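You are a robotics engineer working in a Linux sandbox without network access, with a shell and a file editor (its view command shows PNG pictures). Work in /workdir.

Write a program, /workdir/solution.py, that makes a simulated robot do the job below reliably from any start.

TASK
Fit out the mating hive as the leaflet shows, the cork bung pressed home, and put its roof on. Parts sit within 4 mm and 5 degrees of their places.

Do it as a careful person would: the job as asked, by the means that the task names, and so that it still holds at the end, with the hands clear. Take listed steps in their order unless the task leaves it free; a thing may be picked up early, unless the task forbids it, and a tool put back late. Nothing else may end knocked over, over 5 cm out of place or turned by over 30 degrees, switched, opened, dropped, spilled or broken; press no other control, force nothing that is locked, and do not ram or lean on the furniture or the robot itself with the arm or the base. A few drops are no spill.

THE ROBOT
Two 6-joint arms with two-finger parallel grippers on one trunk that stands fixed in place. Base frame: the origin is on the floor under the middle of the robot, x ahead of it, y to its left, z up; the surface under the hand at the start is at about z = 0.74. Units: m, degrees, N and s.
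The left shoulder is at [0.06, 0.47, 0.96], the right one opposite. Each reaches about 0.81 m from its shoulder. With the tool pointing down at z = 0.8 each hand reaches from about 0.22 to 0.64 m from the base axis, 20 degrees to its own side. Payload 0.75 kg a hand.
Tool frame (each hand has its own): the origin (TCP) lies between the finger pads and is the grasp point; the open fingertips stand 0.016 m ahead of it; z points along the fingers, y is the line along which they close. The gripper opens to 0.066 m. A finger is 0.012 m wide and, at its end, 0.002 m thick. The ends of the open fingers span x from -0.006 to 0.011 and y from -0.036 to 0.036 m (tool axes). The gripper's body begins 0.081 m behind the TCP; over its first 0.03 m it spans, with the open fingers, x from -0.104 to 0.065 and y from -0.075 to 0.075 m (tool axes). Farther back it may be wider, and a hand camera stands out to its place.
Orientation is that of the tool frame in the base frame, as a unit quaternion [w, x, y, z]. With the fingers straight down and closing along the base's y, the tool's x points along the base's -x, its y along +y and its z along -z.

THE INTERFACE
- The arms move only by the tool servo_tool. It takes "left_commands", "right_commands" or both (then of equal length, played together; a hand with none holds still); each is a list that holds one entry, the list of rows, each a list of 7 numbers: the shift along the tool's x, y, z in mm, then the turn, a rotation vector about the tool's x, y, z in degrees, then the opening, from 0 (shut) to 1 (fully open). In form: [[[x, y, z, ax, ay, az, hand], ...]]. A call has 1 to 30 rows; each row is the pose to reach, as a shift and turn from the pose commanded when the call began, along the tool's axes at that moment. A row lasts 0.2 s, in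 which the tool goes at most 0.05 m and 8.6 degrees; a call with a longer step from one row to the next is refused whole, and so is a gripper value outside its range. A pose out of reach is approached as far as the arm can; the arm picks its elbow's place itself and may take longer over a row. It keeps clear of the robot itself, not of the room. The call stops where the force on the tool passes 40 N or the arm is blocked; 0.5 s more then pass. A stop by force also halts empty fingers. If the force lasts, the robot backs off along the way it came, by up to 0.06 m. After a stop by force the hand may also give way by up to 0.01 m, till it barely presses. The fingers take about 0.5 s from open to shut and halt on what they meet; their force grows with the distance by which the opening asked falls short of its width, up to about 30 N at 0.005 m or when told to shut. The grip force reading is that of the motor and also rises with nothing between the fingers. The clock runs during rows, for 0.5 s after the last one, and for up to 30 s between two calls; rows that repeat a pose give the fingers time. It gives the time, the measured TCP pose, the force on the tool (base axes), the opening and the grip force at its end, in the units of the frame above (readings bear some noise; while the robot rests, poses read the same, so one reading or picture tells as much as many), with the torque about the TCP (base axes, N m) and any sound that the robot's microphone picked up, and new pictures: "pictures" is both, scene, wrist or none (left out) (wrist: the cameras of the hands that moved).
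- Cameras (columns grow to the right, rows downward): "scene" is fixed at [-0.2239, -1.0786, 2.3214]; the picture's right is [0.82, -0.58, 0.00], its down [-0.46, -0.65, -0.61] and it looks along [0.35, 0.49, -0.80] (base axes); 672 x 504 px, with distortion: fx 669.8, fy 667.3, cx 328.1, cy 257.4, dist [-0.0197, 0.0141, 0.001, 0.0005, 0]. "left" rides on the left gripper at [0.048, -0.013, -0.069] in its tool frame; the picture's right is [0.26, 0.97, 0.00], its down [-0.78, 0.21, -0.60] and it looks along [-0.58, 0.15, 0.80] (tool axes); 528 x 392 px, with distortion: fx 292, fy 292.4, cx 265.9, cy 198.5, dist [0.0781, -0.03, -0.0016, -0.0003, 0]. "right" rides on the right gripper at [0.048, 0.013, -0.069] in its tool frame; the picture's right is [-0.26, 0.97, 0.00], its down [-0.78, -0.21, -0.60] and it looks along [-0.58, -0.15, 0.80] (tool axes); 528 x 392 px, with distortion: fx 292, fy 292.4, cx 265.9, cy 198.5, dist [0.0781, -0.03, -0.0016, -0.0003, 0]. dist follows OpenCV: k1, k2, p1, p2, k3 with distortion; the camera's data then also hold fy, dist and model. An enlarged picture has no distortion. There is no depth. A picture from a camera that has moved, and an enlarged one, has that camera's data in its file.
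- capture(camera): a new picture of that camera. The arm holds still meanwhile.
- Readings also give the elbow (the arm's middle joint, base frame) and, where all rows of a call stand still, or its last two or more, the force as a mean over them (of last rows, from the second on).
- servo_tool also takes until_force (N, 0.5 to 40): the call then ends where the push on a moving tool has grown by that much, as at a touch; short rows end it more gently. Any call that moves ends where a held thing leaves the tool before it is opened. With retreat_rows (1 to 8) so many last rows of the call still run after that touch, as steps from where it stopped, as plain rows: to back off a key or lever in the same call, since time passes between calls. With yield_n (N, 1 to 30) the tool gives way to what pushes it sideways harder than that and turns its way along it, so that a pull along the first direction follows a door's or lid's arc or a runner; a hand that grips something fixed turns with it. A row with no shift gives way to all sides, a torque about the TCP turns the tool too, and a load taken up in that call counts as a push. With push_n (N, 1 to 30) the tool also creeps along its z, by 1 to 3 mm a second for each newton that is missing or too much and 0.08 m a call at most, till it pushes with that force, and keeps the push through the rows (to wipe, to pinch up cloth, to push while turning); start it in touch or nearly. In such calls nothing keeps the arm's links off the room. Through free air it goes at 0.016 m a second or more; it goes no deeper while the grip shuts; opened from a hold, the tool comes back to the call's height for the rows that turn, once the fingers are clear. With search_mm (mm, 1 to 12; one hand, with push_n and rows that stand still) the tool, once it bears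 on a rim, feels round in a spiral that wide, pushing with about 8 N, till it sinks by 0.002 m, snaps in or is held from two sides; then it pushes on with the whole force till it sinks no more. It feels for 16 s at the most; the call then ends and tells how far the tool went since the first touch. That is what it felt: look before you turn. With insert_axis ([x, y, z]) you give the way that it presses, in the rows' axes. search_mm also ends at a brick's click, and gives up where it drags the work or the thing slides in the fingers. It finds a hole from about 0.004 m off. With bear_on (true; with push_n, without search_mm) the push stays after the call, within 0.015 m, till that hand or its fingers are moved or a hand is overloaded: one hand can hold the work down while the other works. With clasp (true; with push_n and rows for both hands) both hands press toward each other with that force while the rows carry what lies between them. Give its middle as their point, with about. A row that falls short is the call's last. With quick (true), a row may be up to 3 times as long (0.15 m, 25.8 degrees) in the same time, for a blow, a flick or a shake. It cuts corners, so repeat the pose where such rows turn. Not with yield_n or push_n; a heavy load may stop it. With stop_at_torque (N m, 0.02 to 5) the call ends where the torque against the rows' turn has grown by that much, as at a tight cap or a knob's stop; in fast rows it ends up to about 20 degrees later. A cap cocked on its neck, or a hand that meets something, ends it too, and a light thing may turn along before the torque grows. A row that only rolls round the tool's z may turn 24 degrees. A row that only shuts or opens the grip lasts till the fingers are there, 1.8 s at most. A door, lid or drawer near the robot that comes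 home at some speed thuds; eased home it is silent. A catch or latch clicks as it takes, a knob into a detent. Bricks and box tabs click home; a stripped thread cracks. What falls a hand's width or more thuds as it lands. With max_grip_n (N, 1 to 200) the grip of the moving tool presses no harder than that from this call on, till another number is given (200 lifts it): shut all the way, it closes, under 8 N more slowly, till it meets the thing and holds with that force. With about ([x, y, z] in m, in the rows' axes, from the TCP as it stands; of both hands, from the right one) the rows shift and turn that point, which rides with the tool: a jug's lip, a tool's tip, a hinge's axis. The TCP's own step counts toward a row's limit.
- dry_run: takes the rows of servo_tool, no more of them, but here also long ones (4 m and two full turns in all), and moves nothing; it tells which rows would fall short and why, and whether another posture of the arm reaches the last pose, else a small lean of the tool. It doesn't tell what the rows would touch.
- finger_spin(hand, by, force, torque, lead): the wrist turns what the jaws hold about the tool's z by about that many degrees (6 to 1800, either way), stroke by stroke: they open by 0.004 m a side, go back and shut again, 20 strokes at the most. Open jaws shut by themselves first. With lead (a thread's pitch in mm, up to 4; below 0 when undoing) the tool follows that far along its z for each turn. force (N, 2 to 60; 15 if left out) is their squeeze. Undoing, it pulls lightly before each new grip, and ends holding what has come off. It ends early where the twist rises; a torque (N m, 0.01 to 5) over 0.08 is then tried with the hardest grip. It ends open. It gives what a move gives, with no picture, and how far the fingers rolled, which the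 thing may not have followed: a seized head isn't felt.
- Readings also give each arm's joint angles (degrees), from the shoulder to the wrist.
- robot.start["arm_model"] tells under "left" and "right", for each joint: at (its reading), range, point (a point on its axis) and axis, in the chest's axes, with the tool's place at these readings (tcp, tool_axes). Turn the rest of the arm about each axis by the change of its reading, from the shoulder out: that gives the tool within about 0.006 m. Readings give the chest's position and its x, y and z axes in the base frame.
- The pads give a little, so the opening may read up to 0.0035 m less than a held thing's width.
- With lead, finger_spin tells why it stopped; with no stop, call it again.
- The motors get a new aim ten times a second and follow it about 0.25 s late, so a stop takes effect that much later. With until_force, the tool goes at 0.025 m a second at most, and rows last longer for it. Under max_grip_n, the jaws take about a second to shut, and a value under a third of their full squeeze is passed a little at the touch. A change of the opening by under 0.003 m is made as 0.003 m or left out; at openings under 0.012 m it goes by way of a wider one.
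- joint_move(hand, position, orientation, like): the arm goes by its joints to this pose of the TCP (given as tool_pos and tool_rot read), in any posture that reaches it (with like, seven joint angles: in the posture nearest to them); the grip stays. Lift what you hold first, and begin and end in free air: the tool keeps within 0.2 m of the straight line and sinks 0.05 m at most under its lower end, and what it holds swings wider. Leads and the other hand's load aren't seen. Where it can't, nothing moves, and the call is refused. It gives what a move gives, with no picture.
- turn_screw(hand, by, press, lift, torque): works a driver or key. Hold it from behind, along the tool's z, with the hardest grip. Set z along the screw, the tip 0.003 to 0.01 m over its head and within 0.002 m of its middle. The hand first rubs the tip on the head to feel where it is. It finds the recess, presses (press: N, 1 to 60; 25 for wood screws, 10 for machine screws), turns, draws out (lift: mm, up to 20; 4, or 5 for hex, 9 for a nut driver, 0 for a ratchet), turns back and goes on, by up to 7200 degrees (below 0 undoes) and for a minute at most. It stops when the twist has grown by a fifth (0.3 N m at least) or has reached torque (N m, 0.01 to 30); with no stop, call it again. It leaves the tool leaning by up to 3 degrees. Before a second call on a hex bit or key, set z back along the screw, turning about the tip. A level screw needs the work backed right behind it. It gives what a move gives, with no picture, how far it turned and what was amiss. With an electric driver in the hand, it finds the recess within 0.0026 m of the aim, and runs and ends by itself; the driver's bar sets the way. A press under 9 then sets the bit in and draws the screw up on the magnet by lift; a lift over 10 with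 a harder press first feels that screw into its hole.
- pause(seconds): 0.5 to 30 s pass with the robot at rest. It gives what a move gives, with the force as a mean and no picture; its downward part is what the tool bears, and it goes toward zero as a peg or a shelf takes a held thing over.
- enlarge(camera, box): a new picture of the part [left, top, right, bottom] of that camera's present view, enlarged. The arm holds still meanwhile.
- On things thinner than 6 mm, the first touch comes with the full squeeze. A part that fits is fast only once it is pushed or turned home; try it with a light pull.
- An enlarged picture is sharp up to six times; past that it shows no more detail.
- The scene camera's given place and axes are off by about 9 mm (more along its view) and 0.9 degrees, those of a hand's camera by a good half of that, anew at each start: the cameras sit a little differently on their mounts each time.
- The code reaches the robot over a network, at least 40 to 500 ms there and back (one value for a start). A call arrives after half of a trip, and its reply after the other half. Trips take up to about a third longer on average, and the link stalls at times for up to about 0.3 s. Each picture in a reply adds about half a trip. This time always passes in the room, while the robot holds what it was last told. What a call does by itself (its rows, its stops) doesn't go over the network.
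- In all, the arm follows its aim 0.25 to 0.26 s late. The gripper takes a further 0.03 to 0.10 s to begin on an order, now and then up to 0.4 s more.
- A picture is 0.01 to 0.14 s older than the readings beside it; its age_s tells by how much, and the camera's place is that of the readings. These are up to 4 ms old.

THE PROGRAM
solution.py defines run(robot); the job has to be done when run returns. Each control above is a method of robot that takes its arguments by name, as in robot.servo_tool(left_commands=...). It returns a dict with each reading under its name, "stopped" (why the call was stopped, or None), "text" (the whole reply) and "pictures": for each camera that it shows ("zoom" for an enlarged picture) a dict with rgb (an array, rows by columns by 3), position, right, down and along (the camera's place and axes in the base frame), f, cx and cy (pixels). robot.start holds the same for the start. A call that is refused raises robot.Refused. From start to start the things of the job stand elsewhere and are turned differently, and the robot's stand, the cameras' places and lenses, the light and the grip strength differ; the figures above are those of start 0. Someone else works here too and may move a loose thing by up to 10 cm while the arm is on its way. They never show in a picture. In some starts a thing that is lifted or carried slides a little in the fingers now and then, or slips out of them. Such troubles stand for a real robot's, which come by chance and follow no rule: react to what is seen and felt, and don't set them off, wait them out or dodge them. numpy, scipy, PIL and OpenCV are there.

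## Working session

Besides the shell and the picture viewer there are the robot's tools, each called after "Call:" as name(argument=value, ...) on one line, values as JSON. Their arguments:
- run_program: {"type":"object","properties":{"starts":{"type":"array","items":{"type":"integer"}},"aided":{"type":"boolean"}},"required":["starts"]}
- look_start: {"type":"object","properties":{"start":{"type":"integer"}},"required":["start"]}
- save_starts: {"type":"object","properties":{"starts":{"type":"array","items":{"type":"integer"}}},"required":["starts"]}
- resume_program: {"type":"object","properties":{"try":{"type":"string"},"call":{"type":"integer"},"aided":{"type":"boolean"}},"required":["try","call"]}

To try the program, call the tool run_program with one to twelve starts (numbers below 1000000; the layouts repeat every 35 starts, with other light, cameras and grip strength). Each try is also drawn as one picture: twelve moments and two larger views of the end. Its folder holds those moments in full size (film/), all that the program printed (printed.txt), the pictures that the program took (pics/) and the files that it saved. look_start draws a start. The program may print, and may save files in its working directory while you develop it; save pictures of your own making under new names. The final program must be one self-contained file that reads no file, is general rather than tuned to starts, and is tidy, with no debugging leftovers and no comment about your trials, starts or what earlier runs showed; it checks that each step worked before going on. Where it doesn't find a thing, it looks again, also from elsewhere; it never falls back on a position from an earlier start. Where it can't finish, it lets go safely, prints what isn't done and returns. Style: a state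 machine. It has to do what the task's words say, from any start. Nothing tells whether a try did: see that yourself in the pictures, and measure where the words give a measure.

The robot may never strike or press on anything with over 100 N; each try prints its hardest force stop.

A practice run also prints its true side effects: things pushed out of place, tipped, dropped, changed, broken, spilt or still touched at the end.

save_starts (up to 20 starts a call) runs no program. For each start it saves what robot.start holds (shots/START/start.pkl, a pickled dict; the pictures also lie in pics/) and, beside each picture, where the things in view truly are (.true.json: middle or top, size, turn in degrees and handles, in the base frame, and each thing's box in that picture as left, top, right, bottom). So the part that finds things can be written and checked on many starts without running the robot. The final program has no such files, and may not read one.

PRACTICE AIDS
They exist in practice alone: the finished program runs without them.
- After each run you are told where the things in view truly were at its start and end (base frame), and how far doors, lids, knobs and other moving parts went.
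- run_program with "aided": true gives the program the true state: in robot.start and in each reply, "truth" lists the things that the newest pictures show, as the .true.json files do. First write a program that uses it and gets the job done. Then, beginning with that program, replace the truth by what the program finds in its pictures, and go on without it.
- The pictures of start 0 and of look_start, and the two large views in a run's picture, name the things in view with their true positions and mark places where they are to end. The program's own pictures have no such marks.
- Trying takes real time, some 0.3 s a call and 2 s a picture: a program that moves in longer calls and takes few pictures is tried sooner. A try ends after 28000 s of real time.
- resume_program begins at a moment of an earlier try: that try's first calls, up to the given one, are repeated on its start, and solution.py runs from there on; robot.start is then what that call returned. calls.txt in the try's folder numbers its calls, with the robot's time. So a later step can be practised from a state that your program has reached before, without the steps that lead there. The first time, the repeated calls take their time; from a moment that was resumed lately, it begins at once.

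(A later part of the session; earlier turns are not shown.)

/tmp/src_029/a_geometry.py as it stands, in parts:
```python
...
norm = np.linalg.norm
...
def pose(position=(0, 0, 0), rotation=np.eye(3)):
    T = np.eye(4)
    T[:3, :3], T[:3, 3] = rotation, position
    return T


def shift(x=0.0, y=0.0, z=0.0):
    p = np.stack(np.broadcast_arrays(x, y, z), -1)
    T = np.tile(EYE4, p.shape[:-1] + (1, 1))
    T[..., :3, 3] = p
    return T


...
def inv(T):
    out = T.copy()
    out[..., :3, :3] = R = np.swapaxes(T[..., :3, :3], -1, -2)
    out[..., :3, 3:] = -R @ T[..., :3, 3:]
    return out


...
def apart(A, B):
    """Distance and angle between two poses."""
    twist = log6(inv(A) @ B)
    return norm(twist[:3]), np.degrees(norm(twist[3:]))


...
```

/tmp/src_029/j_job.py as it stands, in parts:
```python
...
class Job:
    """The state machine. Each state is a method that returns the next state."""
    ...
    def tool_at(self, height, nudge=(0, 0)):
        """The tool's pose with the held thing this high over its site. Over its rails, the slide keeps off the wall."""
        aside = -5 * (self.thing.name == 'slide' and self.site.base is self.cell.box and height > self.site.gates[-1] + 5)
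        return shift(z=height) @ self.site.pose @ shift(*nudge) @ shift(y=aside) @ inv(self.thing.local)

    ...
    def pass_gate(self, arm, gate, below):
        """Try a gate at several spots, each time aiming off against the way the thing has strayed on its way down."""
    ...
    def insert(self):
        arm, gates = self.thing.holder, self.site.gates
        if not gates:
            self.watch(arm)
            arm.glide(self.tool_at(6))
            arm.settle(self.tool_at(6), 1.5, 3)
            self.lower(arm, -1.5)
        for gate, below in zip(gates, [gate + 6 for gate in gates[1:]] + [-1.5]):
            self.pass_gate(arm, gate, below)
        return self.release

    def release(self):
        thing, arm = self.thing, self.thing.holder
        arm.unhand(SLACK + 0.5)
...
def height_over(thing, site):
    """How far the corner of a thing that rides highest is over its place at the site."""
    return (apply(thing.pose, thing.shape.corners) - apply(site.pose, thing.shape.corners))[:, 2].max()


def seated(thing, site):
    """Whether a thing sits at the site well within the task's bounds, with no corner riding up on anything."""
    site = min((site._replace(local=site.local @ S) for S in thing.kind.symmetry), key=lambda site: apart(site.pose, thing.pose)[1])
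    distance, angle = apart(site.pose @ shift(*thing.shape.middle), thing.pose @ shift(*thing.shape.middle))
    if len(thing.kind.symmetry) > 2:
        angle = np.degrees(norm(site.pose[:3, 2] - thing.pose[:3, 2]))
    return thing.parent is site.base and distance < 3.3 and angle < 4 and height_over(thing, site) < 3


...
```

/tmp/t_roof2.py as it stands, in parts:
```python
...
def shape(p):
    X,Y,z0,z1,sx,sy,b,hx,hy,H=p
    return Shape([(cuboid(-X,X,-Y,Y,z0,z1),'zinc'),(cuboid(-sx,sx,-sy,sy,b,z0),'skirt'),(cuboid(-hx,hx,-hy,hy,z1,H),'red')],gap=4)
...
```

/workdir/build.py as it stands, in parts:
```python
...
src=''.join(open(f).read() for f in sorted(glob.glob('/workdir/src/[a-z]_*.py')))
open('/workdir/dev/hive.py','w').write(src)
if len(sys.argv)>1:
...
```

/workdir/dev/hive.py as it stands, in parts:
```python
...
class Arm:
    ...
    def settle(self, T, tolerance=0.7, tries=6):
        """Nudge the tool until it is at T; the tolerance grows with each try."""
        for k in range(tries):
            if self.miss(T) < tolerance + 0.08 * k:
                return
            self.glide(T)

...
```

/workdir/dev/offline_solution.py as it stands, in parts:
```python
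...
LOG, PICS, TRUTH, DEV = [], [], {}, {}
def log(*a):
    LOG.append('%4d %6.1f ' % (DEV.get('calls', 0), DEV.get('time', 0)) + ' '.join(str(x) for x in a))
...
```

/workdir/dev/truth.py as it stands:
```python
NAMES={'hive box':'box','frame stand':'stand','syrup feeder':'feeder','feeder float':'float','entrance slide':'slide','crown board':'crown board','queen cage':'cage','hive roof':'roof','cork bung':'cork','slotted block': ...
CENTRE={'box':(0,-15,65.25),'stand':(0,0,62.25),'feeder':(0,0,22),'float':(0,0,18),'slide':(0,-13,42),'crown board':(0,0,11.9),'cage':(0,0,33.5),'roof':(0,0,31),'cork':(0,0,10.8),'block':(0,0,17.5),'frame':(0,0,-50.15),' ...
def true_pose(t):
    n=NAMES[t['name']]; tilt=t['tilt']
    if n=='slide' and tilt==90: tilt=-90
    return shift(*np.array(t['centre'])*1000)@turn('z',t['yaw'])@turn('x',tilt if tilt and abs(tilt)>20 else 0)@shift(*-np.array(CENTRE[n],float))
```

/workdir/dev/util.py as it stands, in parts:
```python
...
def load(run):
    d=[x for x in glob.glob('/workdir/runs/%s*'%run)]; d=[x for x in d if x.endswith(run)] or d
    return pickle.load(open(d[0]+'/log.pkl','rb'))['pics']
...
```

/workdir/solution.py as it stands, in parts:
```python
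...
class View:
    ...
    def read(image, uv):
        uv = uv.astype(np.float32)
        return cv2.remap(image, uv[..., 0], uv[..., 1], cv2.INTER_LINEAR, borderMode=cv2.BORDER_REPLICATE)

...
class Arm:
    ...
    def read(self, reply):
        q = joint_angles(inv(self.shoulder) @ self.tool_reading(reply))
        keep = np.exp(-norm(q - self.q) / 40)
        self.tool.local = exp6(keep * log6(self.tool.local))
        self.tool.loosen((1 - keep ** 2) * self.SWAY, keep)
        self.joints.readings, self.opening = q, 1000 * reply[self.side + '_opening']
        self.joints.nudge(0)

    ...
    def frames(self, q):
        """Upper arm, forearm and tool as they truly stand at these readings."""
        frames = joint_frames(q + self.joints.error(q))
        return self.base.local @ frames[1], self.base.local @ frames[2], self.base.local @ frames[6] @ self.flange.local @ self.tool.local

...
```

```bash
cd /workdir
python3 - <<'E'
import sys; sys.path.insert(0,'/workdir/dev'); from ed import sub
sub('j_job.py',
"""            self.pass_gate(arm, gate, below)
        return self.release
""",
"""            self.pass_gate(arm, gate, below)
        if gates and self.thing.name == 'float':
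            arm.settle(self.tool_at(1, allowance(self.site)))
        return self.release
""",
'''def seated(thing, site):
    """Whether a thing sits at the site well within the task's bounds, with no corner riding up on anything."""
    site = min((site._replace(local=site.local @ S) for S in thing.kind.symmetry), key=lambda site: apart(site.pose, thing.pose)[1])
    distance, angle = apart(site.pose @ shift(*thing.shape.middle), thing.pose @ shift(*thing.shape.middle))
    if len(thing.kind.symmetry) > 2:
        angle = np.degrees(norm(site.pose[:3, 2] - thing.pose[:3, 2]))
    return thing.parent is site.base and distance < 3.3 and angle < 4 and height_over(thing, site) < 3
''',
'''def allowance(site):
    """The shift of a float in its cell that makes up for half of the feeder's own play in the box.

    Along the box the feeder ends at the far wall, since the fingers that set the excluder down nudge it there."""
    feeder = site.base.local
    return (feeder @ site.local)[:2, :2].T @ (-0.9, -feeder[1, 3] / 2)


def seated(thing, site):
    """Whether a thing sits at the site well within the task's bounds, with no corner riding up on anything."""
    site = min((site._replace(local=site.local @ S) for S in thing.kind.symmetry), key=lambda site: apart(site.pose, thing.pose)[1])
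    aim, bound = (site.pose @ shift(*allowance(site)), 2.3) if thing.name == 'float' else (site.pose, 3.3)
    distance, angle = apart(aim @ shift(*thing.shape.middle), thing.pose @ shift(*thing.shape.middle))
    if len(thing.kind.symmetry) > 2:
        angle = np.degrees(norm(site.pose[:3, 2] - thing.pose[:3, 2]))
    return thing.parent is site.base and distance < bound and angle < 4 and height_over(thing, site) < 3
''')
E
cat > dev/floats.py <<'E'
# ======== test: stop after the excluder; in some starts have the first float seated a second time
_choose, _seated = Job.choose, seated
def choose(self):
    return self.finish if len(self.cell.fitted) == 4 else _choose(self)
Job.choose = choose
def seated(thing, site):
    r = _seated(thing, site)
    if thing.name == 'float' and thing.parent is site.base:
        B = inv(DEV['job'].cell.box.pose) @ thing.pose; F = site.base.local
        log('SEATED', r, 'box', B[:2, 3] - (67.5, 27.6 * np.sign(B[1, 3])), 'feeder', F[:2, 3] - (67.5, 0), 'attempts', DEV['job'].attempts)
        if r and len(DEV['job'].cell.fitted) == 1 and DEV['job'].cell.box.pose[1, 0] > 0:
            if DEV.setdefault('again', DEV['job'].attempts) == DEV['job'].attempts: return False
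    return r
E
grep -n "def shift" -A6 src/a_geometry.py; cat off.sh; cat build.py; diff /tmp/src_029/j_job.py src/j_job.py
```

```text
34:def shift(x=0.0, y=0.0, z=0.0):
35-    p = np.stack(np.broadcast_arrays(x, y, z), -1)
36-    T = np.tile(EYE4, p.shape[:-1] + (1, 1))
37-    T[..., :3, 3] = p
38-    return T
39-
40-
#!/bin/bash
# off.sh : build dev/offline_solution.py (with the truth cheat), leaving solution.py as the hooks build
python3 build.py dev/truth.py dev/hooks.py dev/aided.py >/dev/null && cp solution.py dev/offline_solution.py && python3 build.py dev/truth.py dev/hooks.py
"""build.py [hooks files...] : src/*.py (+hooks) -> solution.py ; always also dev/hive.py (no hooks)"""
import sys,glob
src=''.join(open(f).read() for f in sorted(glob.glob('/workdir/src/[a-z]_*.py')))
open('/workdir/dev/hive.py','w').write(src)
if len(sys.argv)>1:
    extra=''.join('\n\n'+open(f).read() for f in sys.argv[1:] if f!='final')
    open('/workdir/solution.py','w').write(src+extra)
    print('solution.py',(src+extra).count('\n'),'lines')
266a267,268
>         if gates and self.thing.name == 'float':
>             arm.settle(self.tool_at(1, allowance(self.site)))
385a388,395
> def allowance(site):
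>     """The shift of a float in its cell that makes up for half of the feeder's own play in the box.
> 
>     Along the box the feeder ends at the far wall, since the fingers that set the excluder down nudge it there."""
>     feeder = site.base.local
>     return (feeder @ site.local)[:2, :2].T @ (-0.9, -feeder[1, 3] / 2)
> 
> 
389c399,400
<     distance, angle = apart(site.pose @ shift(*thing.shape.middle), thing.pose @ shift(*thing.shape.middle))
---
>     aim, bound = (site.pose @ shift(*allowance(site)), 2.3) if thing.name == 'float' else (site.pose, 3.3)
>     distance, angle = apart(aim @ shift(*thing.shape.middle), thing.pose @ shift(*thing.shape.middle))
392c403
<     return thing.parent is site.base and distance < 3.3 and angle < 4 and height_over(thing, site) < 3
---
>     return thing.parent is site.base and distance < bound and angle < 4 and height_over(thing, site) < 3
```

```bash
cd /workdir; ./off.sh; cd dev; (for n in 0 5 9; do OMP_NUM_THREADS=1 timeout 400 python3 offline.py $n & done; wait) 2>&1 | tail -12; cd ..; python3 build.py dev/truth.py dev/hooks.py dev/floats.py
```

```text
solution.py 2351 lines
The hive is fitted out and roofed.
fitted 12 troubles 0 calls 295 cpu 132
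0 635.3999999999992
The hive is fitted out and roofed.
fitted 12 troubles 0 calls 321 cpu 172
9 720.7999999999993
The hive is fitted out and roofed.
fitted 12 troubles 0 calls 311 cpu 189
5 726.3999999999991
solution.py 2366 lines
```

Call:
run_program(starts=[140,147,148,152,155,156,159,179,189,192], aided=true)

```text
start 140: the program ran to its end; ended at 632 s after 302 calls; force stops 0; side effects: none; picture: runs/030_start140/film.png
truly, at the start (base frame, m): hive box middle [0.395, -0.098, 0.805], turned 3.0 degrees; comb frame middle [0.361, 0.203, 0.814], turned -85.0 degrees; comb frame middle [0.365, 0.153, 0.814], turned -85.0 degrees; comb frame middle [0.369, 0.103, 0.814], turned -85.0 degrees; queen excluder middle [0.373, 0.053, 0.809], turned -85.0 degrees; syrup feeder middle [0.306, -0.278, 0.762], turned 10.0 degrees; feeder float middle [0.304, -0.387, 0.758], turned 133.0 degrees; feeder float middle [0.411, -0.244, 0.758], turned -104.0 degrees; entrance slide middle [0.404, -0.647, 0.744], turned -79.0 degrees; crown board middle [0.409, 0.383, 0.752], turned -83.0 degrees; queen cage middle [0.35, -0.43, 0.749], turned 4.0 degrees; hive roof middle [0.567, -0.443, 0.771], turned -70.0 degrees; cork bung middle [0.595, -0.071, 0.751], turned 36.0 degrees; frame stand middle [0.367, 0.128, 0.802], turned -85.0 degrees; slotted block middle [0.367, -0.502, 0.757], turned -88.0 degrees
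truly, at the end (base frame, m): hive box middle [0.379, -0.171, 0.805], turned 3.0 degrees; comb frame middle [0.361, 0.203, 0.814], turned -85.0 degrees; comb frame middle [0.365, 0.153, 0.814], turned -85.0 degrees; comb frame middle [0.369, 0.103, 0.814], turned -85.0 degrees; queen excluder middle [0.401, -0.155, 0.809], turned 4.0 degrees; syrup feeder middle [0.447, -0.152, 0.84], turned -177.0 degrees; feeder float middle [0.447, -0.18, 0.84], turned -45.0 degrees; feeder float middle [0.445, -0.123, 0.84], turned 79.0 degrees; entrance slide middle [0.404, -0.647, 0.744], turned -79.0 degrees; crown board middle [0.409, 0.383, 0.752], turned -83.0 degrees; queen cage middle [0.35, -0.43, 0.749], turned 4.0 degrees; hive roof middle [0.567, -0.443, 0.771], turned -70.0 degrees; cork bung middle [0.595, -0.071, 0.751], turned 36.0 degrees; slotted block middle [0.367, -0.502, 0.757], turned -88.0 degrees
Not done: frame, frame, frame, slide, crown board, cork, cage, roof (None).
fitted 4 troubles 0 calls 302 cpu 181

start 147: the program ran to its end; ended at 620 s after 304 calls; force stops 0; side effects: none; picture: runs/030_start147/film.png
truly, at the start (base frame, m): hive box middle [0.617, -0.294, 0.805], turned 65.0 degrees; comb frame middle [0.465, 0.067, 0.814], turned -67.0 degrees; comb frame middle [0.485, 0.021, 0.814], turned -67.0 degrees; comb frame middle [0.505, -0.025, 0.814], turned -67.0 degrees; queen excluder middle [0.524, -0.071, 0.809], turned -67.0 degrees; syrup feeder middle [0.391, -0.47, 0.762], turned 55.0 degrees; feeder float middle [0.451, -0.242, 0.758], turned -165.0 degrees; feeder float middle [0.412, -0.767, 0.758], turned -75.0 degrees; entrance slide middle [0.317, -0.664, 0.744], turned -158.0 degrees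; crown board middle [0.508, 0.299, 0.752], turned -7.0 degrees; queen cage middle [0.407, -0.564, 0.749], turned 6.0 degrees; hive roof middle [0.621, -0.666, 0.771], turned 166.0 degrees; cork bung middle [0.383, -0.156, 0.751], turned -89.0 degrees; frame stand middle [0.495, -0.002, 0.802], turned -67.0 degrees
truly, at the end (base frame, m): hive box middle [0.491, -0.343, 0.805], turned 65.0 degrees; comb frame middle [0.465, 0.067, 0.814], turned -67.0 degrees; comb frame middle [0.485, 0.021, 0.814], turned -67.0 degrees; comb frame middle [0.504, -0.025, 0.814], turned -67.0 degrees; queen excluder middle [0.487, -0.315, 0.809], turned -115.0 degrees; syrup feeder middle [0.506, -0.274, 0.84], turned 65.0 degrees; feeder float middle [0.53, -0.286, 0.84], turned -9.0 degrees; feeder float middle [0.48, -0.263, 0.84], turned 29.0 degrees; entrance slide middle [0.317, -0.664, 0.744], turned -158.0 degrees; crown board middle [0.508, 0.299, 0.752], turned -7.0 degrees; queen cage middle [0.407, -0.564, 0.749], turned 6.0 degrees; hive roof middle [0.621, -0.666, 0.771], turned 166.0 degrees; cork bung middle [0.383, -0.156, 0.751], turned -89.0 degrees; slotted block middle [0.411, -0.644, 0.757], turned -86.0 degrees
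Not done: frame, frame, frame, slide, crown board, cork, cage, roof (None).
fitted 4 troubles 0 calls 304 cpu 217

start 148: the program ran to its end; ended at 495 s after 243 calls; force stops 0; side effects: none; picture: runs/030_start148/film.png
truly, at the start (base frame, m): hive box middle [0.478, -0.057, 0.805], turned -91.0 degrees; comb frame middle [0.49, 0.266, 0.814], turned -90.0 degrees; comb frame middle [0.49, 0.216, 0.814], turned -90.0 degrees; comb frame middle [0.49, 0.166, 0.814], turned -90.0 degrees; queen excluder middle [0.49, 0.116, 0.809], turned -90.0 degrees; syrup feeder middle [0.32, -0.25, 0.762], turned -112.0 degrees; feeder float middle [0.312, -0.37, 0.758], turned 134.0 degrees; feeder float middle [0.442, -0.401, 0.758], turned 24.0 degrees; entrance slide middle [0.319, -0.575, 0.753], turned -129.0 degrees; crown board middle [0.383, 0.382, 0.752], turned 3.0 degrees; queen cage middle [0.456, -0.512, 0.773], turned -120.0 degrees; hive roof middle [0.583, -0.352, 0.771], turned 85.0 degrees; cork bung middle [0.347, -0.04, 0.751], turned 79.0 degrees; frame stand middle [0.49, 0.191, 0.802], turned -90.0 degrees; slotted block middle [0.33, -0.465, 0.757], turned -92.0 degrees
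truly, at the end (base frame, m): hive box middle [0.478, -0.057, 0.805], turned -91.0 degrees; comb frame middle [0.49, 0.266, 0.814], turned -90.0 degrees; comb frame middle [0.49, 0.216, 0.814], turned -90.0 degrees; comb frame middle [0.49, 0.166, 0.814], turned -90.0 degrees; queen excluder middle [0.494, -0.08, 0.809], turned 89.0 degrees; syrup feeder middle [0.492, -0.126, 0.84], turned 89.0 degrees; feeder float middle [0.521, -0.125, 0.84], turned 42.0 degrees; feeder float middle [0.466, -0.125, 0.84], turned 9.0 degrees; entrance slide middle [0.319, -0.575, 0.753], turned -129.0 degrees; crown board middle [0.383, 0.382, 0.752], turned 3.0 degrees; queen cage middle [0.456, -0.512, 0.773], turned -120.0 degrees; hive roof middle [0.583, -0.352, 0.771], turned 85.0 degrees; cork bung middle [0.347, -0.04, 0.751], turned 79.0 degrees; slotted block middle [0.33, -0.465, 0.757], turned -92.0 degrees
Not done: frame, frame, frame, slide, crown board, cork, cage, roof (None).
fitted 4 troubles 0 calls 243 cpu 134

start 152: the program ran to its end; ended at 862 s after 336 calls; force stops 0; side effects: none; picture: runs/030_start152/film.png
truly, at the start (base frame, m): hive box middle [0.507, -0.019, 0.805], turned -84.0 degrees; comb frame middle [0.397, 0.291, 0.814], turned -93.0 degrees; comb frame middle [0.394, 0.241, 0.814], turned -93.0 degrees; comb frame middle [0.392, 0.191, 0.814], turned -93.0 degrees; queen excluder middle [0.389, 0.141, 0.809], turned -93.0 degrees; syrup feeder middle [0.437, -0.262, 0.762], turned -78.0 degrees; feeder float middle [0.325, -0.3, 0.758], turned 174.0 degrees; feeder float middle [0.589, -0.253, 0.758], turned 147.0 degrees; entrance slide middle [0.341, -0.027, 0.744], turned -157.0 degrees;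 crown board middle [0.541, 0.454, 0.752], turned 89.0 degrees; queen cage middle [0.314, -0.16, 0.773], turned 16.0 degrees; hive roof middle [0.618, -0.409, 0.771], turned -179.0 degrees; cork bung middle [0.466, -0.167, 0.751], turned 175.0 degrees; frame stand middle [0.393, 0.216, 0.802], turned -93.0 degrees; slotted block middle [0.405, -0.405, 0.757], turned -90.0 degrees
truly, at the end (base frame, m): hive box middle [0.507, -0.019, 0.805], turned -84.0 degrees; comb frame middle [0.397, 0.291, 0.814], turned -93.0 degrees; comb frame middle [0.395, 0.241, 0.814], turned -93.0 degrees; comb frame middle [0.392, 0.191, 0.814], turned -93.0 degrees; queen excluder middle [0.525, -0.039, 0.809], turned 96.0 degrees; syrup feeder middle [0.53, -0.086, 0.84], turned -84.0 degrees; feeder float middle [0.501, -0.088, 0.84], turned -1.0 degrees; feeder float middle [0.556, -0.082, 0.84], turned -163.0 degrees; entrance slide middle [0.341, -0.027, 0.744], turned -157.0 degrees; crown board middle [0.541, 0.454, 0.752], turned 89.0 degrees; queen cage middle [0.314, -0.16, 0.773], turned 16.0 degrees; hive roof middle [0.618, -0.409, 0.771], turned -179.0 degrees; cork bung middle [0.466, -0.167, 0.751], turned 175.0 degrees; slotted block middle [0.405, -0.405, 0.757], turned -90.0 degrees
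Not done: frame, frame, frame, slide, crown board, cork, cage, roof (None).
fitted 4 troubles 1 calls 336 cpu 268

start 155: the program ran to its end; ended at 857 s after 340 calls; force stops 0; side effects: none; picture: runs/030_start155/film.png
truly, at the start (base frame, m): hive box middle [0.546, -0.085, 0.805], turned 81.0 degrees; comb frame middle [0.553, 0.279, 0.814], turned -83.0 degrees; comb frame middle [0.559, 0.23, 0.814], turned -83.0 degrees; comb frame middle [0.565, 0.18, 0.814], turned -83.0 degrees; queen excluder middle [0.571, 0.131, 0.809], turned -83.0 degrees; syrup feeder middle [0.405, -0.26, 0.762], turned -90.0 degrees; feeder float middle [0.332, -0.341, 0.758], turned 33.0 degrees; feeder float middle [0.412, -0.365, 0.758], turned -155.0 degrees; entrance slide middle [0.319, -0.416, 0.744], turned -3.0 degrees; crown board middle [0.472, 0.438, 0.752], turned 9.0 degrees; queen cage middle [0.324, -0.194, 0.773], turned -40.0 degrees; hive roof middle [0.561, -0.349, 0.771], turned -91.0 degrees; cork bung middle [0.383, -0.134, 0.751], turned 153.0 degrees; slotted block middle [0.405, -0.455, 0.757], turned -90.0 degrees; rubber ring middle [0.484, 1.04, 0.763], turned -90.0 degrees; frame stand middle [0.562, 0.205, 0.802], turned -83.0 degrees
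truly, at the end (base frame, m): hive box middle [0.398, -0.064, 0.805], turned 80.0 degrees; comb frame middle [0.552, 0.279, 0.814], turned -84.0 degrees; comb frame middle [0.557, 0.229, 0.814], turned -84.0 degrees; comb frame middle [0.563, 0.18, 0.814], turned -84.0 degrees; queen excluder middle [0.387, -0.039, 0.809], turned -99.0 degrees; syrup feeder middle [0.395, 0.005, 0.84], turned -100.0 degrees; feeder float middle [0.422, 0.0, 0.84], turned -67.0 degrees; feeder float middle [0.367, 0.009, 0.84], turned 17.0 degrees; entrance slide middle [0.319, -0.416, 0.744], turned -3.0 degrees; crown board middle [0.472, 0.438, 0.752], turned 9.0 degrees; queen cage middle [0.324, -0.194, 0.773], turned -40.0 degrees; hive roof middle [0.561, -0.349, 0.771], turned -91.0 degrees; cork bung middle [0.428, -0.561, 0.751], turned -140.0 degrees; slotted block middle [0.405, -0.455, 0.757], turned -90.0 degrees
Not done: frame, frame, frame, slide, crown board, cork, cage, roof (None).
fitted 4 troubles 0 calls 340 cpu 264

start 156: the program ran to its end; ended at 928 s after 372 calls; force stops 0; side effects: none; picture: runs/030_start156/film.png
truly, at the start (base frame, m): hive box middle [0.656, -0.116, 0.805], turned 172.0 degrees; comb frame middle [0.51, 0.179, 0.814], turned -90.0 degrees; comb frame middle [0.51, 0.129, 0.814], turned -90.0 degrees; comb frame middle [0.51, 0.079, 0.814], turned -90.0 degrees; queen excluder middle [0.511, 0.029, 0.809], turned -90.0 degrees; syrup feeder middle [0.489, -0.334, 0.762], turned -88.0 degrees; feeder float middle [0.38, -0.378, 0.758], turned -35.0 degrees; feeder float middle [0.446, -0.213, 0.758], turned 145.0 degrees; entrance slide middle [0.367, -0.478, 0.744], turned 176.0 degrees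; crown board middle [0.522, 0.373, 0.752], turned 38.0 degrees; queen cage middle [0.728, -0.29, 0.773], turned 85.0 degrees; hive roof middle [0.669, -0.532, 0.771], turned -69.0 degrees; cork bung middle [0.433, -0.145, 0.751], turned 74.0 degrees; frame stand middle [0.51, 0.104, 0.802], turned -90.0 degrees
truly, at the end (base frame, m): hive box middle [0.482, -0.321, 0.805], turned 171.0 degrees; comb frame middle [0.51, 0.179, 0.814], turned -90.0 degrees; comb frame middle [0.51, 0.129, 0.814], turned -90.0 degrees; comb frame middle [0.511, 0.079, 0.814], turned -90.0 degrees; queen excluder middle [0.458, -0.333, 0.809], turned 171.0 degrees; syrup feeder middle [0.412, -0.325, 0.84], turned 170.0 degrees; feeder float middle [0.418, -0.298, 0.84], turned 46.0 degrees; feeder float middle [0.408, -0.352, 0.84], turned 46.0 degrees; entrance slide middle [0.367, -0.478, 0.744], turned 176.0 degrees; crown board middle [0.522, 0.373, 0.752], turned 38.0 degrees; queen cage middle [0.728, -0.29, 0.773], turned 85.0 degrees; hive roof middle [0.669, -0.532, 0.771], turned -69.0 degrees; cork bung middle [0.412, -0.617, 0.751], turned 75.0 degrees; slotted block middle [0.455, -0.505, 0.757], turned -90.0 degrees
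Not done: frame, frame, frame, slide, crown board, cork, cage, roof (None).
fitted 4 troubles 0 calls 372 cpu 447

start 159: the program ran to its end; ended at 684 s after 331 calls; force stops 0; side effects: none; picture: runs/030_start159/film.png
truly, at the start (base frame, m): hive box middle [0.529, -0.025, 0.805], turned 3.0 degrees; comb frame middle [0.559, 0.267, 0.814], turned -86.0 degrees; comb frame middle [0.563, 0.217, 0.814], turned -86.0 degrees; comb frame middle [0.567, 0.168, 0.814], turned -86.0 degrees; queen excluder middle [0.57, 0.118, 0.809], turned -86.0 degrees; syrup feeder middle [0.359, -0.232, 0.762], turned -22.0 degrees; feeder float middle [0.39, -0.549, 0.758], turned 4.0 degrees; feeder float middle [0.457, -0.287, 0.758], turned -93.0 degrees; entrance slide middle [0.569, -0.443, 0.744], turned 77.0 degrees; crown board middle [0.515, 0.421, 0.752], turned 17.0 degrees; queen cage middle [0.449, -0.518, 0.773], turned 109.0 degrees; hive roof middle [0.624, -0.299, 0.771], turned -175.0 degrees; cork bung middle [0.343, -0.059, 0.751], turned -134.0 degrees; slotted block middle [0.405, -0.405, 0.757], turned -90.0 degrees
truly, at the end (base frame, m): hive box middle [0.421, -0.057, 0.805], turned 2.0 degrees; comb frame middle [0.559, 0.268, 0.814], turned -86.0 degrees; comb frame middle [0.563, 0.218, 0.814], turned -86.0 degrees; comb frame middle [0.566, 0.168, 0.814], turned -86.0 degrees; queen excluder middle [0.443, -0.041, 0.809], turned -178.0 degrees; syrup feeder middle [0.489, -0.039, 0.84], turned -177.0 degrees; feeder float middle [0.487, -0.011, 0.84], turned 99.0 degrees; feeder float middle [0.489, -0.067, 0.84], turned 89.0 degrees; entrance slide middle [0.569, -0.443, 0.744], turned 77.0 degrees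; crown board middle [0.515, 0.421, 0.752], turned 17.0 degrees; queen cage middle [0.449, -0.518, 0.773], turned 109.0 degrees; hive roof middle [0.624, -0.299, 0.771], turned -175.0 degrees; cork bung middle [0.473, -0.598, 0.751], turned -106.0 degrees; slotted block middle [0.405, -0.405, 0.757], turned -90.0 degrees
Not done: frame, frame, frame, slide, crown board, cork, cage, roof (None).
fitted 4 troubles 0 calls 331 cpu 201

start 179: the program ran to its end; ended at 1013 s after 390 calls; force stops 0; side effects: none; picture: runs/030_start179/film.png
truly, at the start (base frame, m): hive box middle [0.417, -0.096, 0.805], turned 0.0 degrees; comb frame middle [0.426, 0.235, 0.814], turned -74.0 degrees; comb frame middle [0.44, 0.187, 0.814], turned -74.0 degrees; comb frame middle [0.454, 0.139, 0.814], turned -74.0 degrees; queen excluder middle [0.469, 0.091, 0.809], turned -74.0 degrees; syrup feeder middle [0.585, -0.039, 0.762], turned -179.0 degrees; feeder float middle [0.393, -0.243, 0.758], turned 89.0 degrees; feeder float middle [0.471, -0.281, 0.758], turned 8.0 degrees; entrance slide middle [0.324, -0.349, 0.744], turned -118.0 degrees; crown board middle [0.493, 0.463, 0.752], turned 95.0 degrees; queen cage middle [0.331, -0.231, 0.773], turned -42.0 degrees; hive roof middle [0.627, -0.406, 0.771], turned 81.0 degrees; cork bung middle [0.68, -0.169, 0.751], turned 99.0 degrees; frame stand middle [0.447, 0.163, 0.802], turned -74.0 degrees; slotted block middle [0.405, -0.455, 0.757], turned -90.0 degrees
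truly, at the end (base frame, m): hive box middle [0.418, -0.252, 0.805], turned 0.0 degrees; comb frame middle [0.426, 0.234, 0.814], turned -73.0 degrees; comb frame middle [0.44, 0.186, 0.814], turned -73.0 degrees; comb frame middle [0.454, 0.138, 0.814], turned -73.0 degrees; queen excluder middle [0.441, -0.238, 0.809], turned 0.0 degrees; syrup feeder middle [0.487, -0.237, 0.84], turned 179.0 degrees; feeder float middle [0.487, -0.209, 0.84], turned 134.0 degrees; feeder float middle [0.485, -0.265, 0.84], turned 8.0 degrees; entrance slide middle [0.487, -0.559, 0.744], turned 30.0 degrees; crown board middle [0.493, 0.463, 0.752], turned 95.0 degrees; queen cage middle [0.428, -0.379, 0.773], turned -42.0 degrees; hive roof middle [0.627, -0.406, 0.771], turned 81.0 degrees; cork bung middle [0.68, -0.169, 0.751], turned 99.0 degrees; slotted block middle [0.405, -0.455, 0.757], turned -90.0 degrees
Not done: frame, frame, frame, slide, crown board, cork, cage, roof (None).
fitted 4 troubles 0 calls 390 cpu 367

start 189: the program ran to its end; ended at 520 s after 274 calls; force stops 0; side effects: none; picture: runs/030_start189/film.png
truly, at the start (base frame, m): hive box middle [0.57, -0.132, 0.805], turned -4.0 degrees; comb frame middle [0.512, 0.168, 0.814], turned -98.0 degrees; comb frame middle [0.505, 0.118, 0.814], turned -98.0 degrees; comb frame middle [0.498, 0.069, 0.814], turned -98.0 degrees; queen excluder middle [0.491, 0.019, 0.809], turned -98.0 degrees; syrup feeder middle [0.417, -0.34, 0.762], turned 81.0 degrees; feeder float middle [0.306, -0.385, 0.758], turned 113.0 degrees; feeder float middle [0.398, -0.061, 0.758], turned -84.0 degrees; entrance slide middle [0.321, -0.486, 0.744], turned 174.0 degrees; crown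 board middle [0.495, 0.355, 0.752], turned -82.0 degrees; queen cage middle [0.397, -0.627, 0.773], turned 74.0 degrees; hive roof middle [0.627, -0.387, 0.771], turned 118.0 degrees; cork bung middle [0.448, -0.263, 0.751], turned 128.0 degrees; frame stand middle [0.501, 0.093, 0.802], turned -98.0 degrees; slotted block middle [0.405, -0.505, 0.757], turned -90.0 degrees
truly, at the end (base frame, m): hive box middle [0.403, -0.116, 0.805], turned -4.0 degrees; comb frame middle [0.512, 0.168, 0.814], turned -98.0 degrees; comb frame middle [0.505, 0.118, 0.814], turned -98.0 degrees; comb frame middle [0.498, 0.069, 0.814], turned -98.0 degrees; queen excluder middle [0.426, -0.103, 0.809], turned 176.0 degrees; syrup feeder middle [0.473, -0.107, 0.84], turned -4.0 degrees; feeder float middle [0.474, -0.08, 0.84], turned -72.0 degrees; feeder float middle [0.47, -0.135, 0.84], turned -60.0 degrees; entrance slide middle [0.321, -0.486, 0.744], turned 174.0 degrees; crown board middle [0.495, 0.355, 0.752], turned -82.0 degrees; queen cage middle [0.397, -0.627, 0.773], turned 74.0 degrees; hive roof middle [0.627, -0.387, 0.771], turned 118.0 degrees; cork bung middle [0.448, -0.263, 0.751], turned 128.0 degrees; slotted block middle [0.405, -0.505, 0.757], turned -90.0 degrees
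Not done: frame, frame, frame, slide, crown board, cork, cage, roof (None).
fitted 4 troubles 0 calls 274 cpu 176

start 192: the program ran to its end; ended at 877 s after 361 calls; force stops 0; side effects: none; picture: runs/030_start192/film.png
truly, at the start (base frame, m): hive box middle [0.544, -0.06, 0.805], turned 163.0 degrees; comb frame middle [0.402, 0.332, 0.814], turned -97.0 degrees; comb frame middle [0.396, 0.282, 0.814], turned -97.0 degrees; comb frame middle [0.39, 0.233, 0.814], turned -97.0 degrees; queen excluder middle [0.384, 0.183, 0.809], turned -97.0 degrees; syrup feeder middle [0.326, -0.159, 0.762], turned 31.0 degrees; feeder float middle [0.361, -0.289, 0.758], turned 136.0 degrees; feeder float middle [0.309, -0.497, 0.758], turned 125.0 degrees; entrance slide middle [0.3, -0.391, 0.764], turned 89.0 degrees; crown board middle [0.542, 0.494, 0.752], turned -169.0 degrees; queen cage middle [0.465, -0.519, 0.773], turned 20.0 degrees; hive roof middle [0.582, -0.315, 0.771], turned 178.0 degrees; cork bung middle [0.535, 0.141, 0.751], turned 104.0 degrees; frame stand middle [0.393, 0.257, 0.802], turned -97.0 degrees; slotted block middle [0.34, -0.397, 0.757], turned -91.0 degrees
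truly, at the end (base frame, m): hive box middle [0.389, -0.01, 0.805], turned 163.0 degrees; comb frame middle [0.402, 0.332, 0.814], turned -97.0 degrees; comb frame middle [0.396, 0.282, 0.814], turned -97.0 degrees; comb frame middle [0.39, 0.233, 0.814], turned -97.0 degrees; queen excluder middle [0.363, -0.018, 0.809], turned -17.0 degrees; syrup feeder middle [0.319, -0.005, 0.84], turned 163.0 degrees; feeder float middle [0.329, 0.022, 0.84], turned -47.0 degrees; feeder float middle [0.312, -0.031, 0.84], turned -73.0 degrees; entrance slide middle [0.3, -0.391, 0.764], turned 89.0 degrees; crown board middle [0.542, 0.494, 0.752], turned -169.0 degrees; queen cage middle [0.465, -0.519, 0.773], turned 20.0 degrees; hive roof middle [0.582, -0.315, 0.771], turned 178.0 degrees; cork bung middle [0.535, 0.141, 0.751], turned 104.0 degrees; slotted block middle [0.34, -0.397, 0.757], turned -91.0 degrees
Not done: frame, frame, frame, slide, crown board, cork, cage, roof (None).
fitted 4 troubles 0 calls 361 cpu 211
```

```bash
cd /workdir; python3 - <<'E'
import pickle,glob,numpy as np
np.set_printoptions(precision=1,suppress=True)
for d in sorted(glob.glob('runs/030_*')):
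    h=pickle.load(open(d+'/log.pkl','rb'))['history']
    out=[]
    for call,truth in h:
        box=[t for t in truth if t['name']=='hive box']
        if not box: continue
        b=box[0]; a=np.radians(b['yaw']); R=np.array([[np.cos(a),-np.sin(a),0],[np.sin(a),np.cos(a),0],[0,0,1]])
        o=np.array(b['centre'])*1000*(1,1,0)+R@(0,15,0)
        for t in truth:
            p=(np.array(t['centre'])*1000-o)@R
            if t['name']=='syrup feeder' and np.linalg.norm(p-(67.5,0,840))<6: out.append(('F',call,p[:2]-(67.5,0)))
            if t['name']=='feeder float':
                for s in (-1,1):
                    if np.linalg.norm(p-(67.5,27.6*s,840))<8 and p[2]<841.5: out.append(('f%+d'%s,call,p[:2]-(67.5,27.6*s)))
    s=''; F=[x for x in out if x[0]=='F'][-1][2]
    for k in ('F','f-1','f+1'):
        v=[x for x in out if x[0]==k]
        if v: s+=' %s %s->%s (%.1f|%.1f)'%(k,v[0][2],v[-1][2],np.hypot(*v[-1][2]),np.hypot(*(v[-1][2]-F)))
    print(d[9:],s)
E
for d in runs/030_*; do echo $d; grep -E 'SEATED|recover|STOPPED' $d/log.txt | cut -c1-150 | uniq -f2; done
```

```text
start140  F [-1.6 -0.4]->[1.4 0.4] (1.5|0.0) f-1 [-0.   1.1]->[-0.1  0.1] (0.1|1.5) f+1 [ 0.8 -0.1]->[0.9 1.9] (2.1|1.5)
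start147  F [-0.4 -0.3]->[1.4 0.6] (1.5|0.0) f-1 [ 1.  -1.8]->[0.6 1.3] (1.5|1.1) f+1 [ 0.2 -0.4]->[0.4 1.2] (1.2|1.2)
start148  F [-0.8  0.2]->[1.2 0.2] (1.3|0.0) f-1 [-0.3  1.8]->[0.7 1.8] (1.9|1.7) f+1 [-1.3  1.6]->[-0.3  1.6] (1.6|2.0)
start152  F [-0.6  0.1]->[1.5 0.9] (1.8|0.0) f-1 [-1.4  0.6]->[ 0.5 -0.6] (0.8|1.8) f+1 [-0.7 -0.3]->[ 0.3 -0.5] (0.5|1.8)
start155  F [ 1.  -0.1]->[-0.1 -0.1] (0.1|0.0) f-1 [ 0.9 -0.7]->[-0.3  0.1] (0.3|0.3) f+1 [ 1.2 -0. ]->[-1.   0.6] (1.2|1.1)
start156  F [-0.7 -1.6]->[ 1.  -0.1] (1.0|0.0) f-1 [-2.9 -1.5]->[-0.7 -0.1] (0.7|1.7) f+1 [-3.6 -1.3]->[ 0.7 -0.4] (0.8|0.4)
start159  F [1.1 0.6]->[1.1 0.6] (1.2|0.0) f-1 [2.2 2.2]->[0.1 0.2] (0.3|1.0) f+1 [1.1 1. ]->[0.1 1.1] (1.1|1.1)
start179  F [0.5 1. ]->[1.5 0. ] (1.5|0.0) f-1 [0.5 0.6]->[-0.5 -0.4] (0.6|2.0) f+1 [0.5 1.4]->[1.5 0.4] (1.6|0.4)
start189  F [ 0.6 -0.2]->[ 1.7 -1.1] (2.0|0.0) f-1 [0.5 0.3]->[ 0.7 -1.7] (1.8|1.2) f+1 [0.6 1.3]->[ 0.8 -1.7] (1.9|1.1)
start192  F [ 0.5 -1.5]->[0.9 0.7] (1.1|0.0) f-1 [ 1.4 -0.8]->[-0.8 -0.5] (0.9|2.0) f+1 [1.  0.3]->[-0. -0.] (0.0|1.1)
runs/030_start140
 131  286.4 SEATED True box [-0.3  0.5] feeder [-0.9 -0.5] attempts 1
 135  298.1 SEATED True box [0.  0.8] feeder [-0.7 -0.3] attempts 1
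 153  351.1 SEATED True box [0.  0.8] feeder [-0.7 -0.3] attempts 2
 194  426.3 SEATED False box [0.9 1.1] feeder [-0.3 -0.1] attempts 1
 197  435.3 SEATED False box [0.8 1.2] feeder [-0.3 -0.1] attempts 1
 238  504.7 SEATED True box [-0.6 -0.3] feeder [-0.2 -0.1] attempts 2
runs/030_start147
 126  295.1 SEATED True box [-0.6  0.6] feeder [0.2 0.2] attempts 1
 129  304.8 SEATED True box [-0.6  0.7] feeder [0.2 0.3] attempts 1
 144  357.4 SEATED True box [-0.6  0.7] feeder [0.2 0.2] attempts 2
 179  418.0 SEATED True box [-0.   0.9] feeder [0.3 0.5] attempts 1
runs/030_start148
 124  263.8 SEATED True box [-0.4  0.5] feeder [-0.  -0.2] attempts 1
 159  322.9 SEATED True box [-1.4  0.8] feeder [-0.4 -0.1] attempts 1
runs/030_start152
 152  419.5 SEATED True box [-2.   0.8] feeder [-1.2  1.3] attempts 1
 189  506.9 SEATED True box [-1.5  0.2] feeder [-1.1  1.5] attempts 1
 229  631.6 == recover excluder Stopped('out of reach')
runs/030_start155
 167  488.8 SEATED True box [-0.9 -0.7] feeder [ 0.9 -0.7] attempts 3
 170  499.1 SEATED True box [-0.9 -0.7] feeder [ 0.9 -0.6] attempts 3
 214  590.9 SEATED True box [ 0.3 -0.1] feeder [ 0.8 -0.6] attempts 4
 262  697.3 SEATED True box [-0.1  0. ] feeder [ 0.7 -0.7] attempts 1
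runs/030_start156
 160  420.9 SEATED True box [-1.2 -0.1] feeder [-1.2 -1.5] attempts 1
 163  431.0 SEATED True box [-1.1  0.2] feeder [-1.2 -1.5] attempts 1
 199  520.8 SEATED True box [-2.3 -0.5] feeder [-0.5 -1. ] attempts 2
 240  614.9 SEATED True box [-1.1  0. ] feeder [-0.7 -0.8] attempts 1
runs/030_start159
 177  405.6 SEATED True box [ 1.1 -0.1] feeder [ 1.3 -0.4] attempts 1
 180  414.2 SEATED True box [1.2 0.5] feeder [1.4 0.2] attempts 1
 214  471.1 SEATED True box [ 0.7 -0.4] feeder [ 1.2 -0.1] attempts 2
 262  556.6 SEATED True box [ 0.5 -0. ] feeder [1.1 0. ] attempts 1
runs/030_start179
 275  755.0 SEATED True box [-0.9  0.6] feeder [0.6 1.5] attempts 1
 310  834.9 SEATED True box [0.2 1. ] feeder [0.6 1.4] attempts 1
runs/030_start189
 143  283.2 SEATED True box [ 0.7 -0.6] feeder [1.3 0.4] attempts 1
 205  401.7 SEATED True box [-0.1 -0. ] feeder [1.3 0.4] attempts 2
runs/030_start192
 204  535.4 SEATED True box [-0.6  0.1] feeder [1.1 0.7] attempts 1
 207  544.4 SEATED True box [-0.6  0.2] feeder [1.  0.8] attempts 1
 245  620.8 SEATED True box [-0.6 -0.3] feeder [1.  0.8] attempts 2
 295  727.1 SEATED True box [0.3 0.2] feeder [1.  0.8] attempts 1
```

```bash
cd /workdir; python3 build.py final; cp solution.py /tmp/solution_031.py; rm -rf /tmp/src_031; cp -r src /tmp/src_031; python3 -c "import ast;ast.parse(open('solution.py').read())"; grep -n -E 'DEV|truth|open\(|pickle' solution.py; diff /tmp/solution_029.py solution.py | grep -c '^[<>]'
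```

```text
solution.py 2226 lines
15
```

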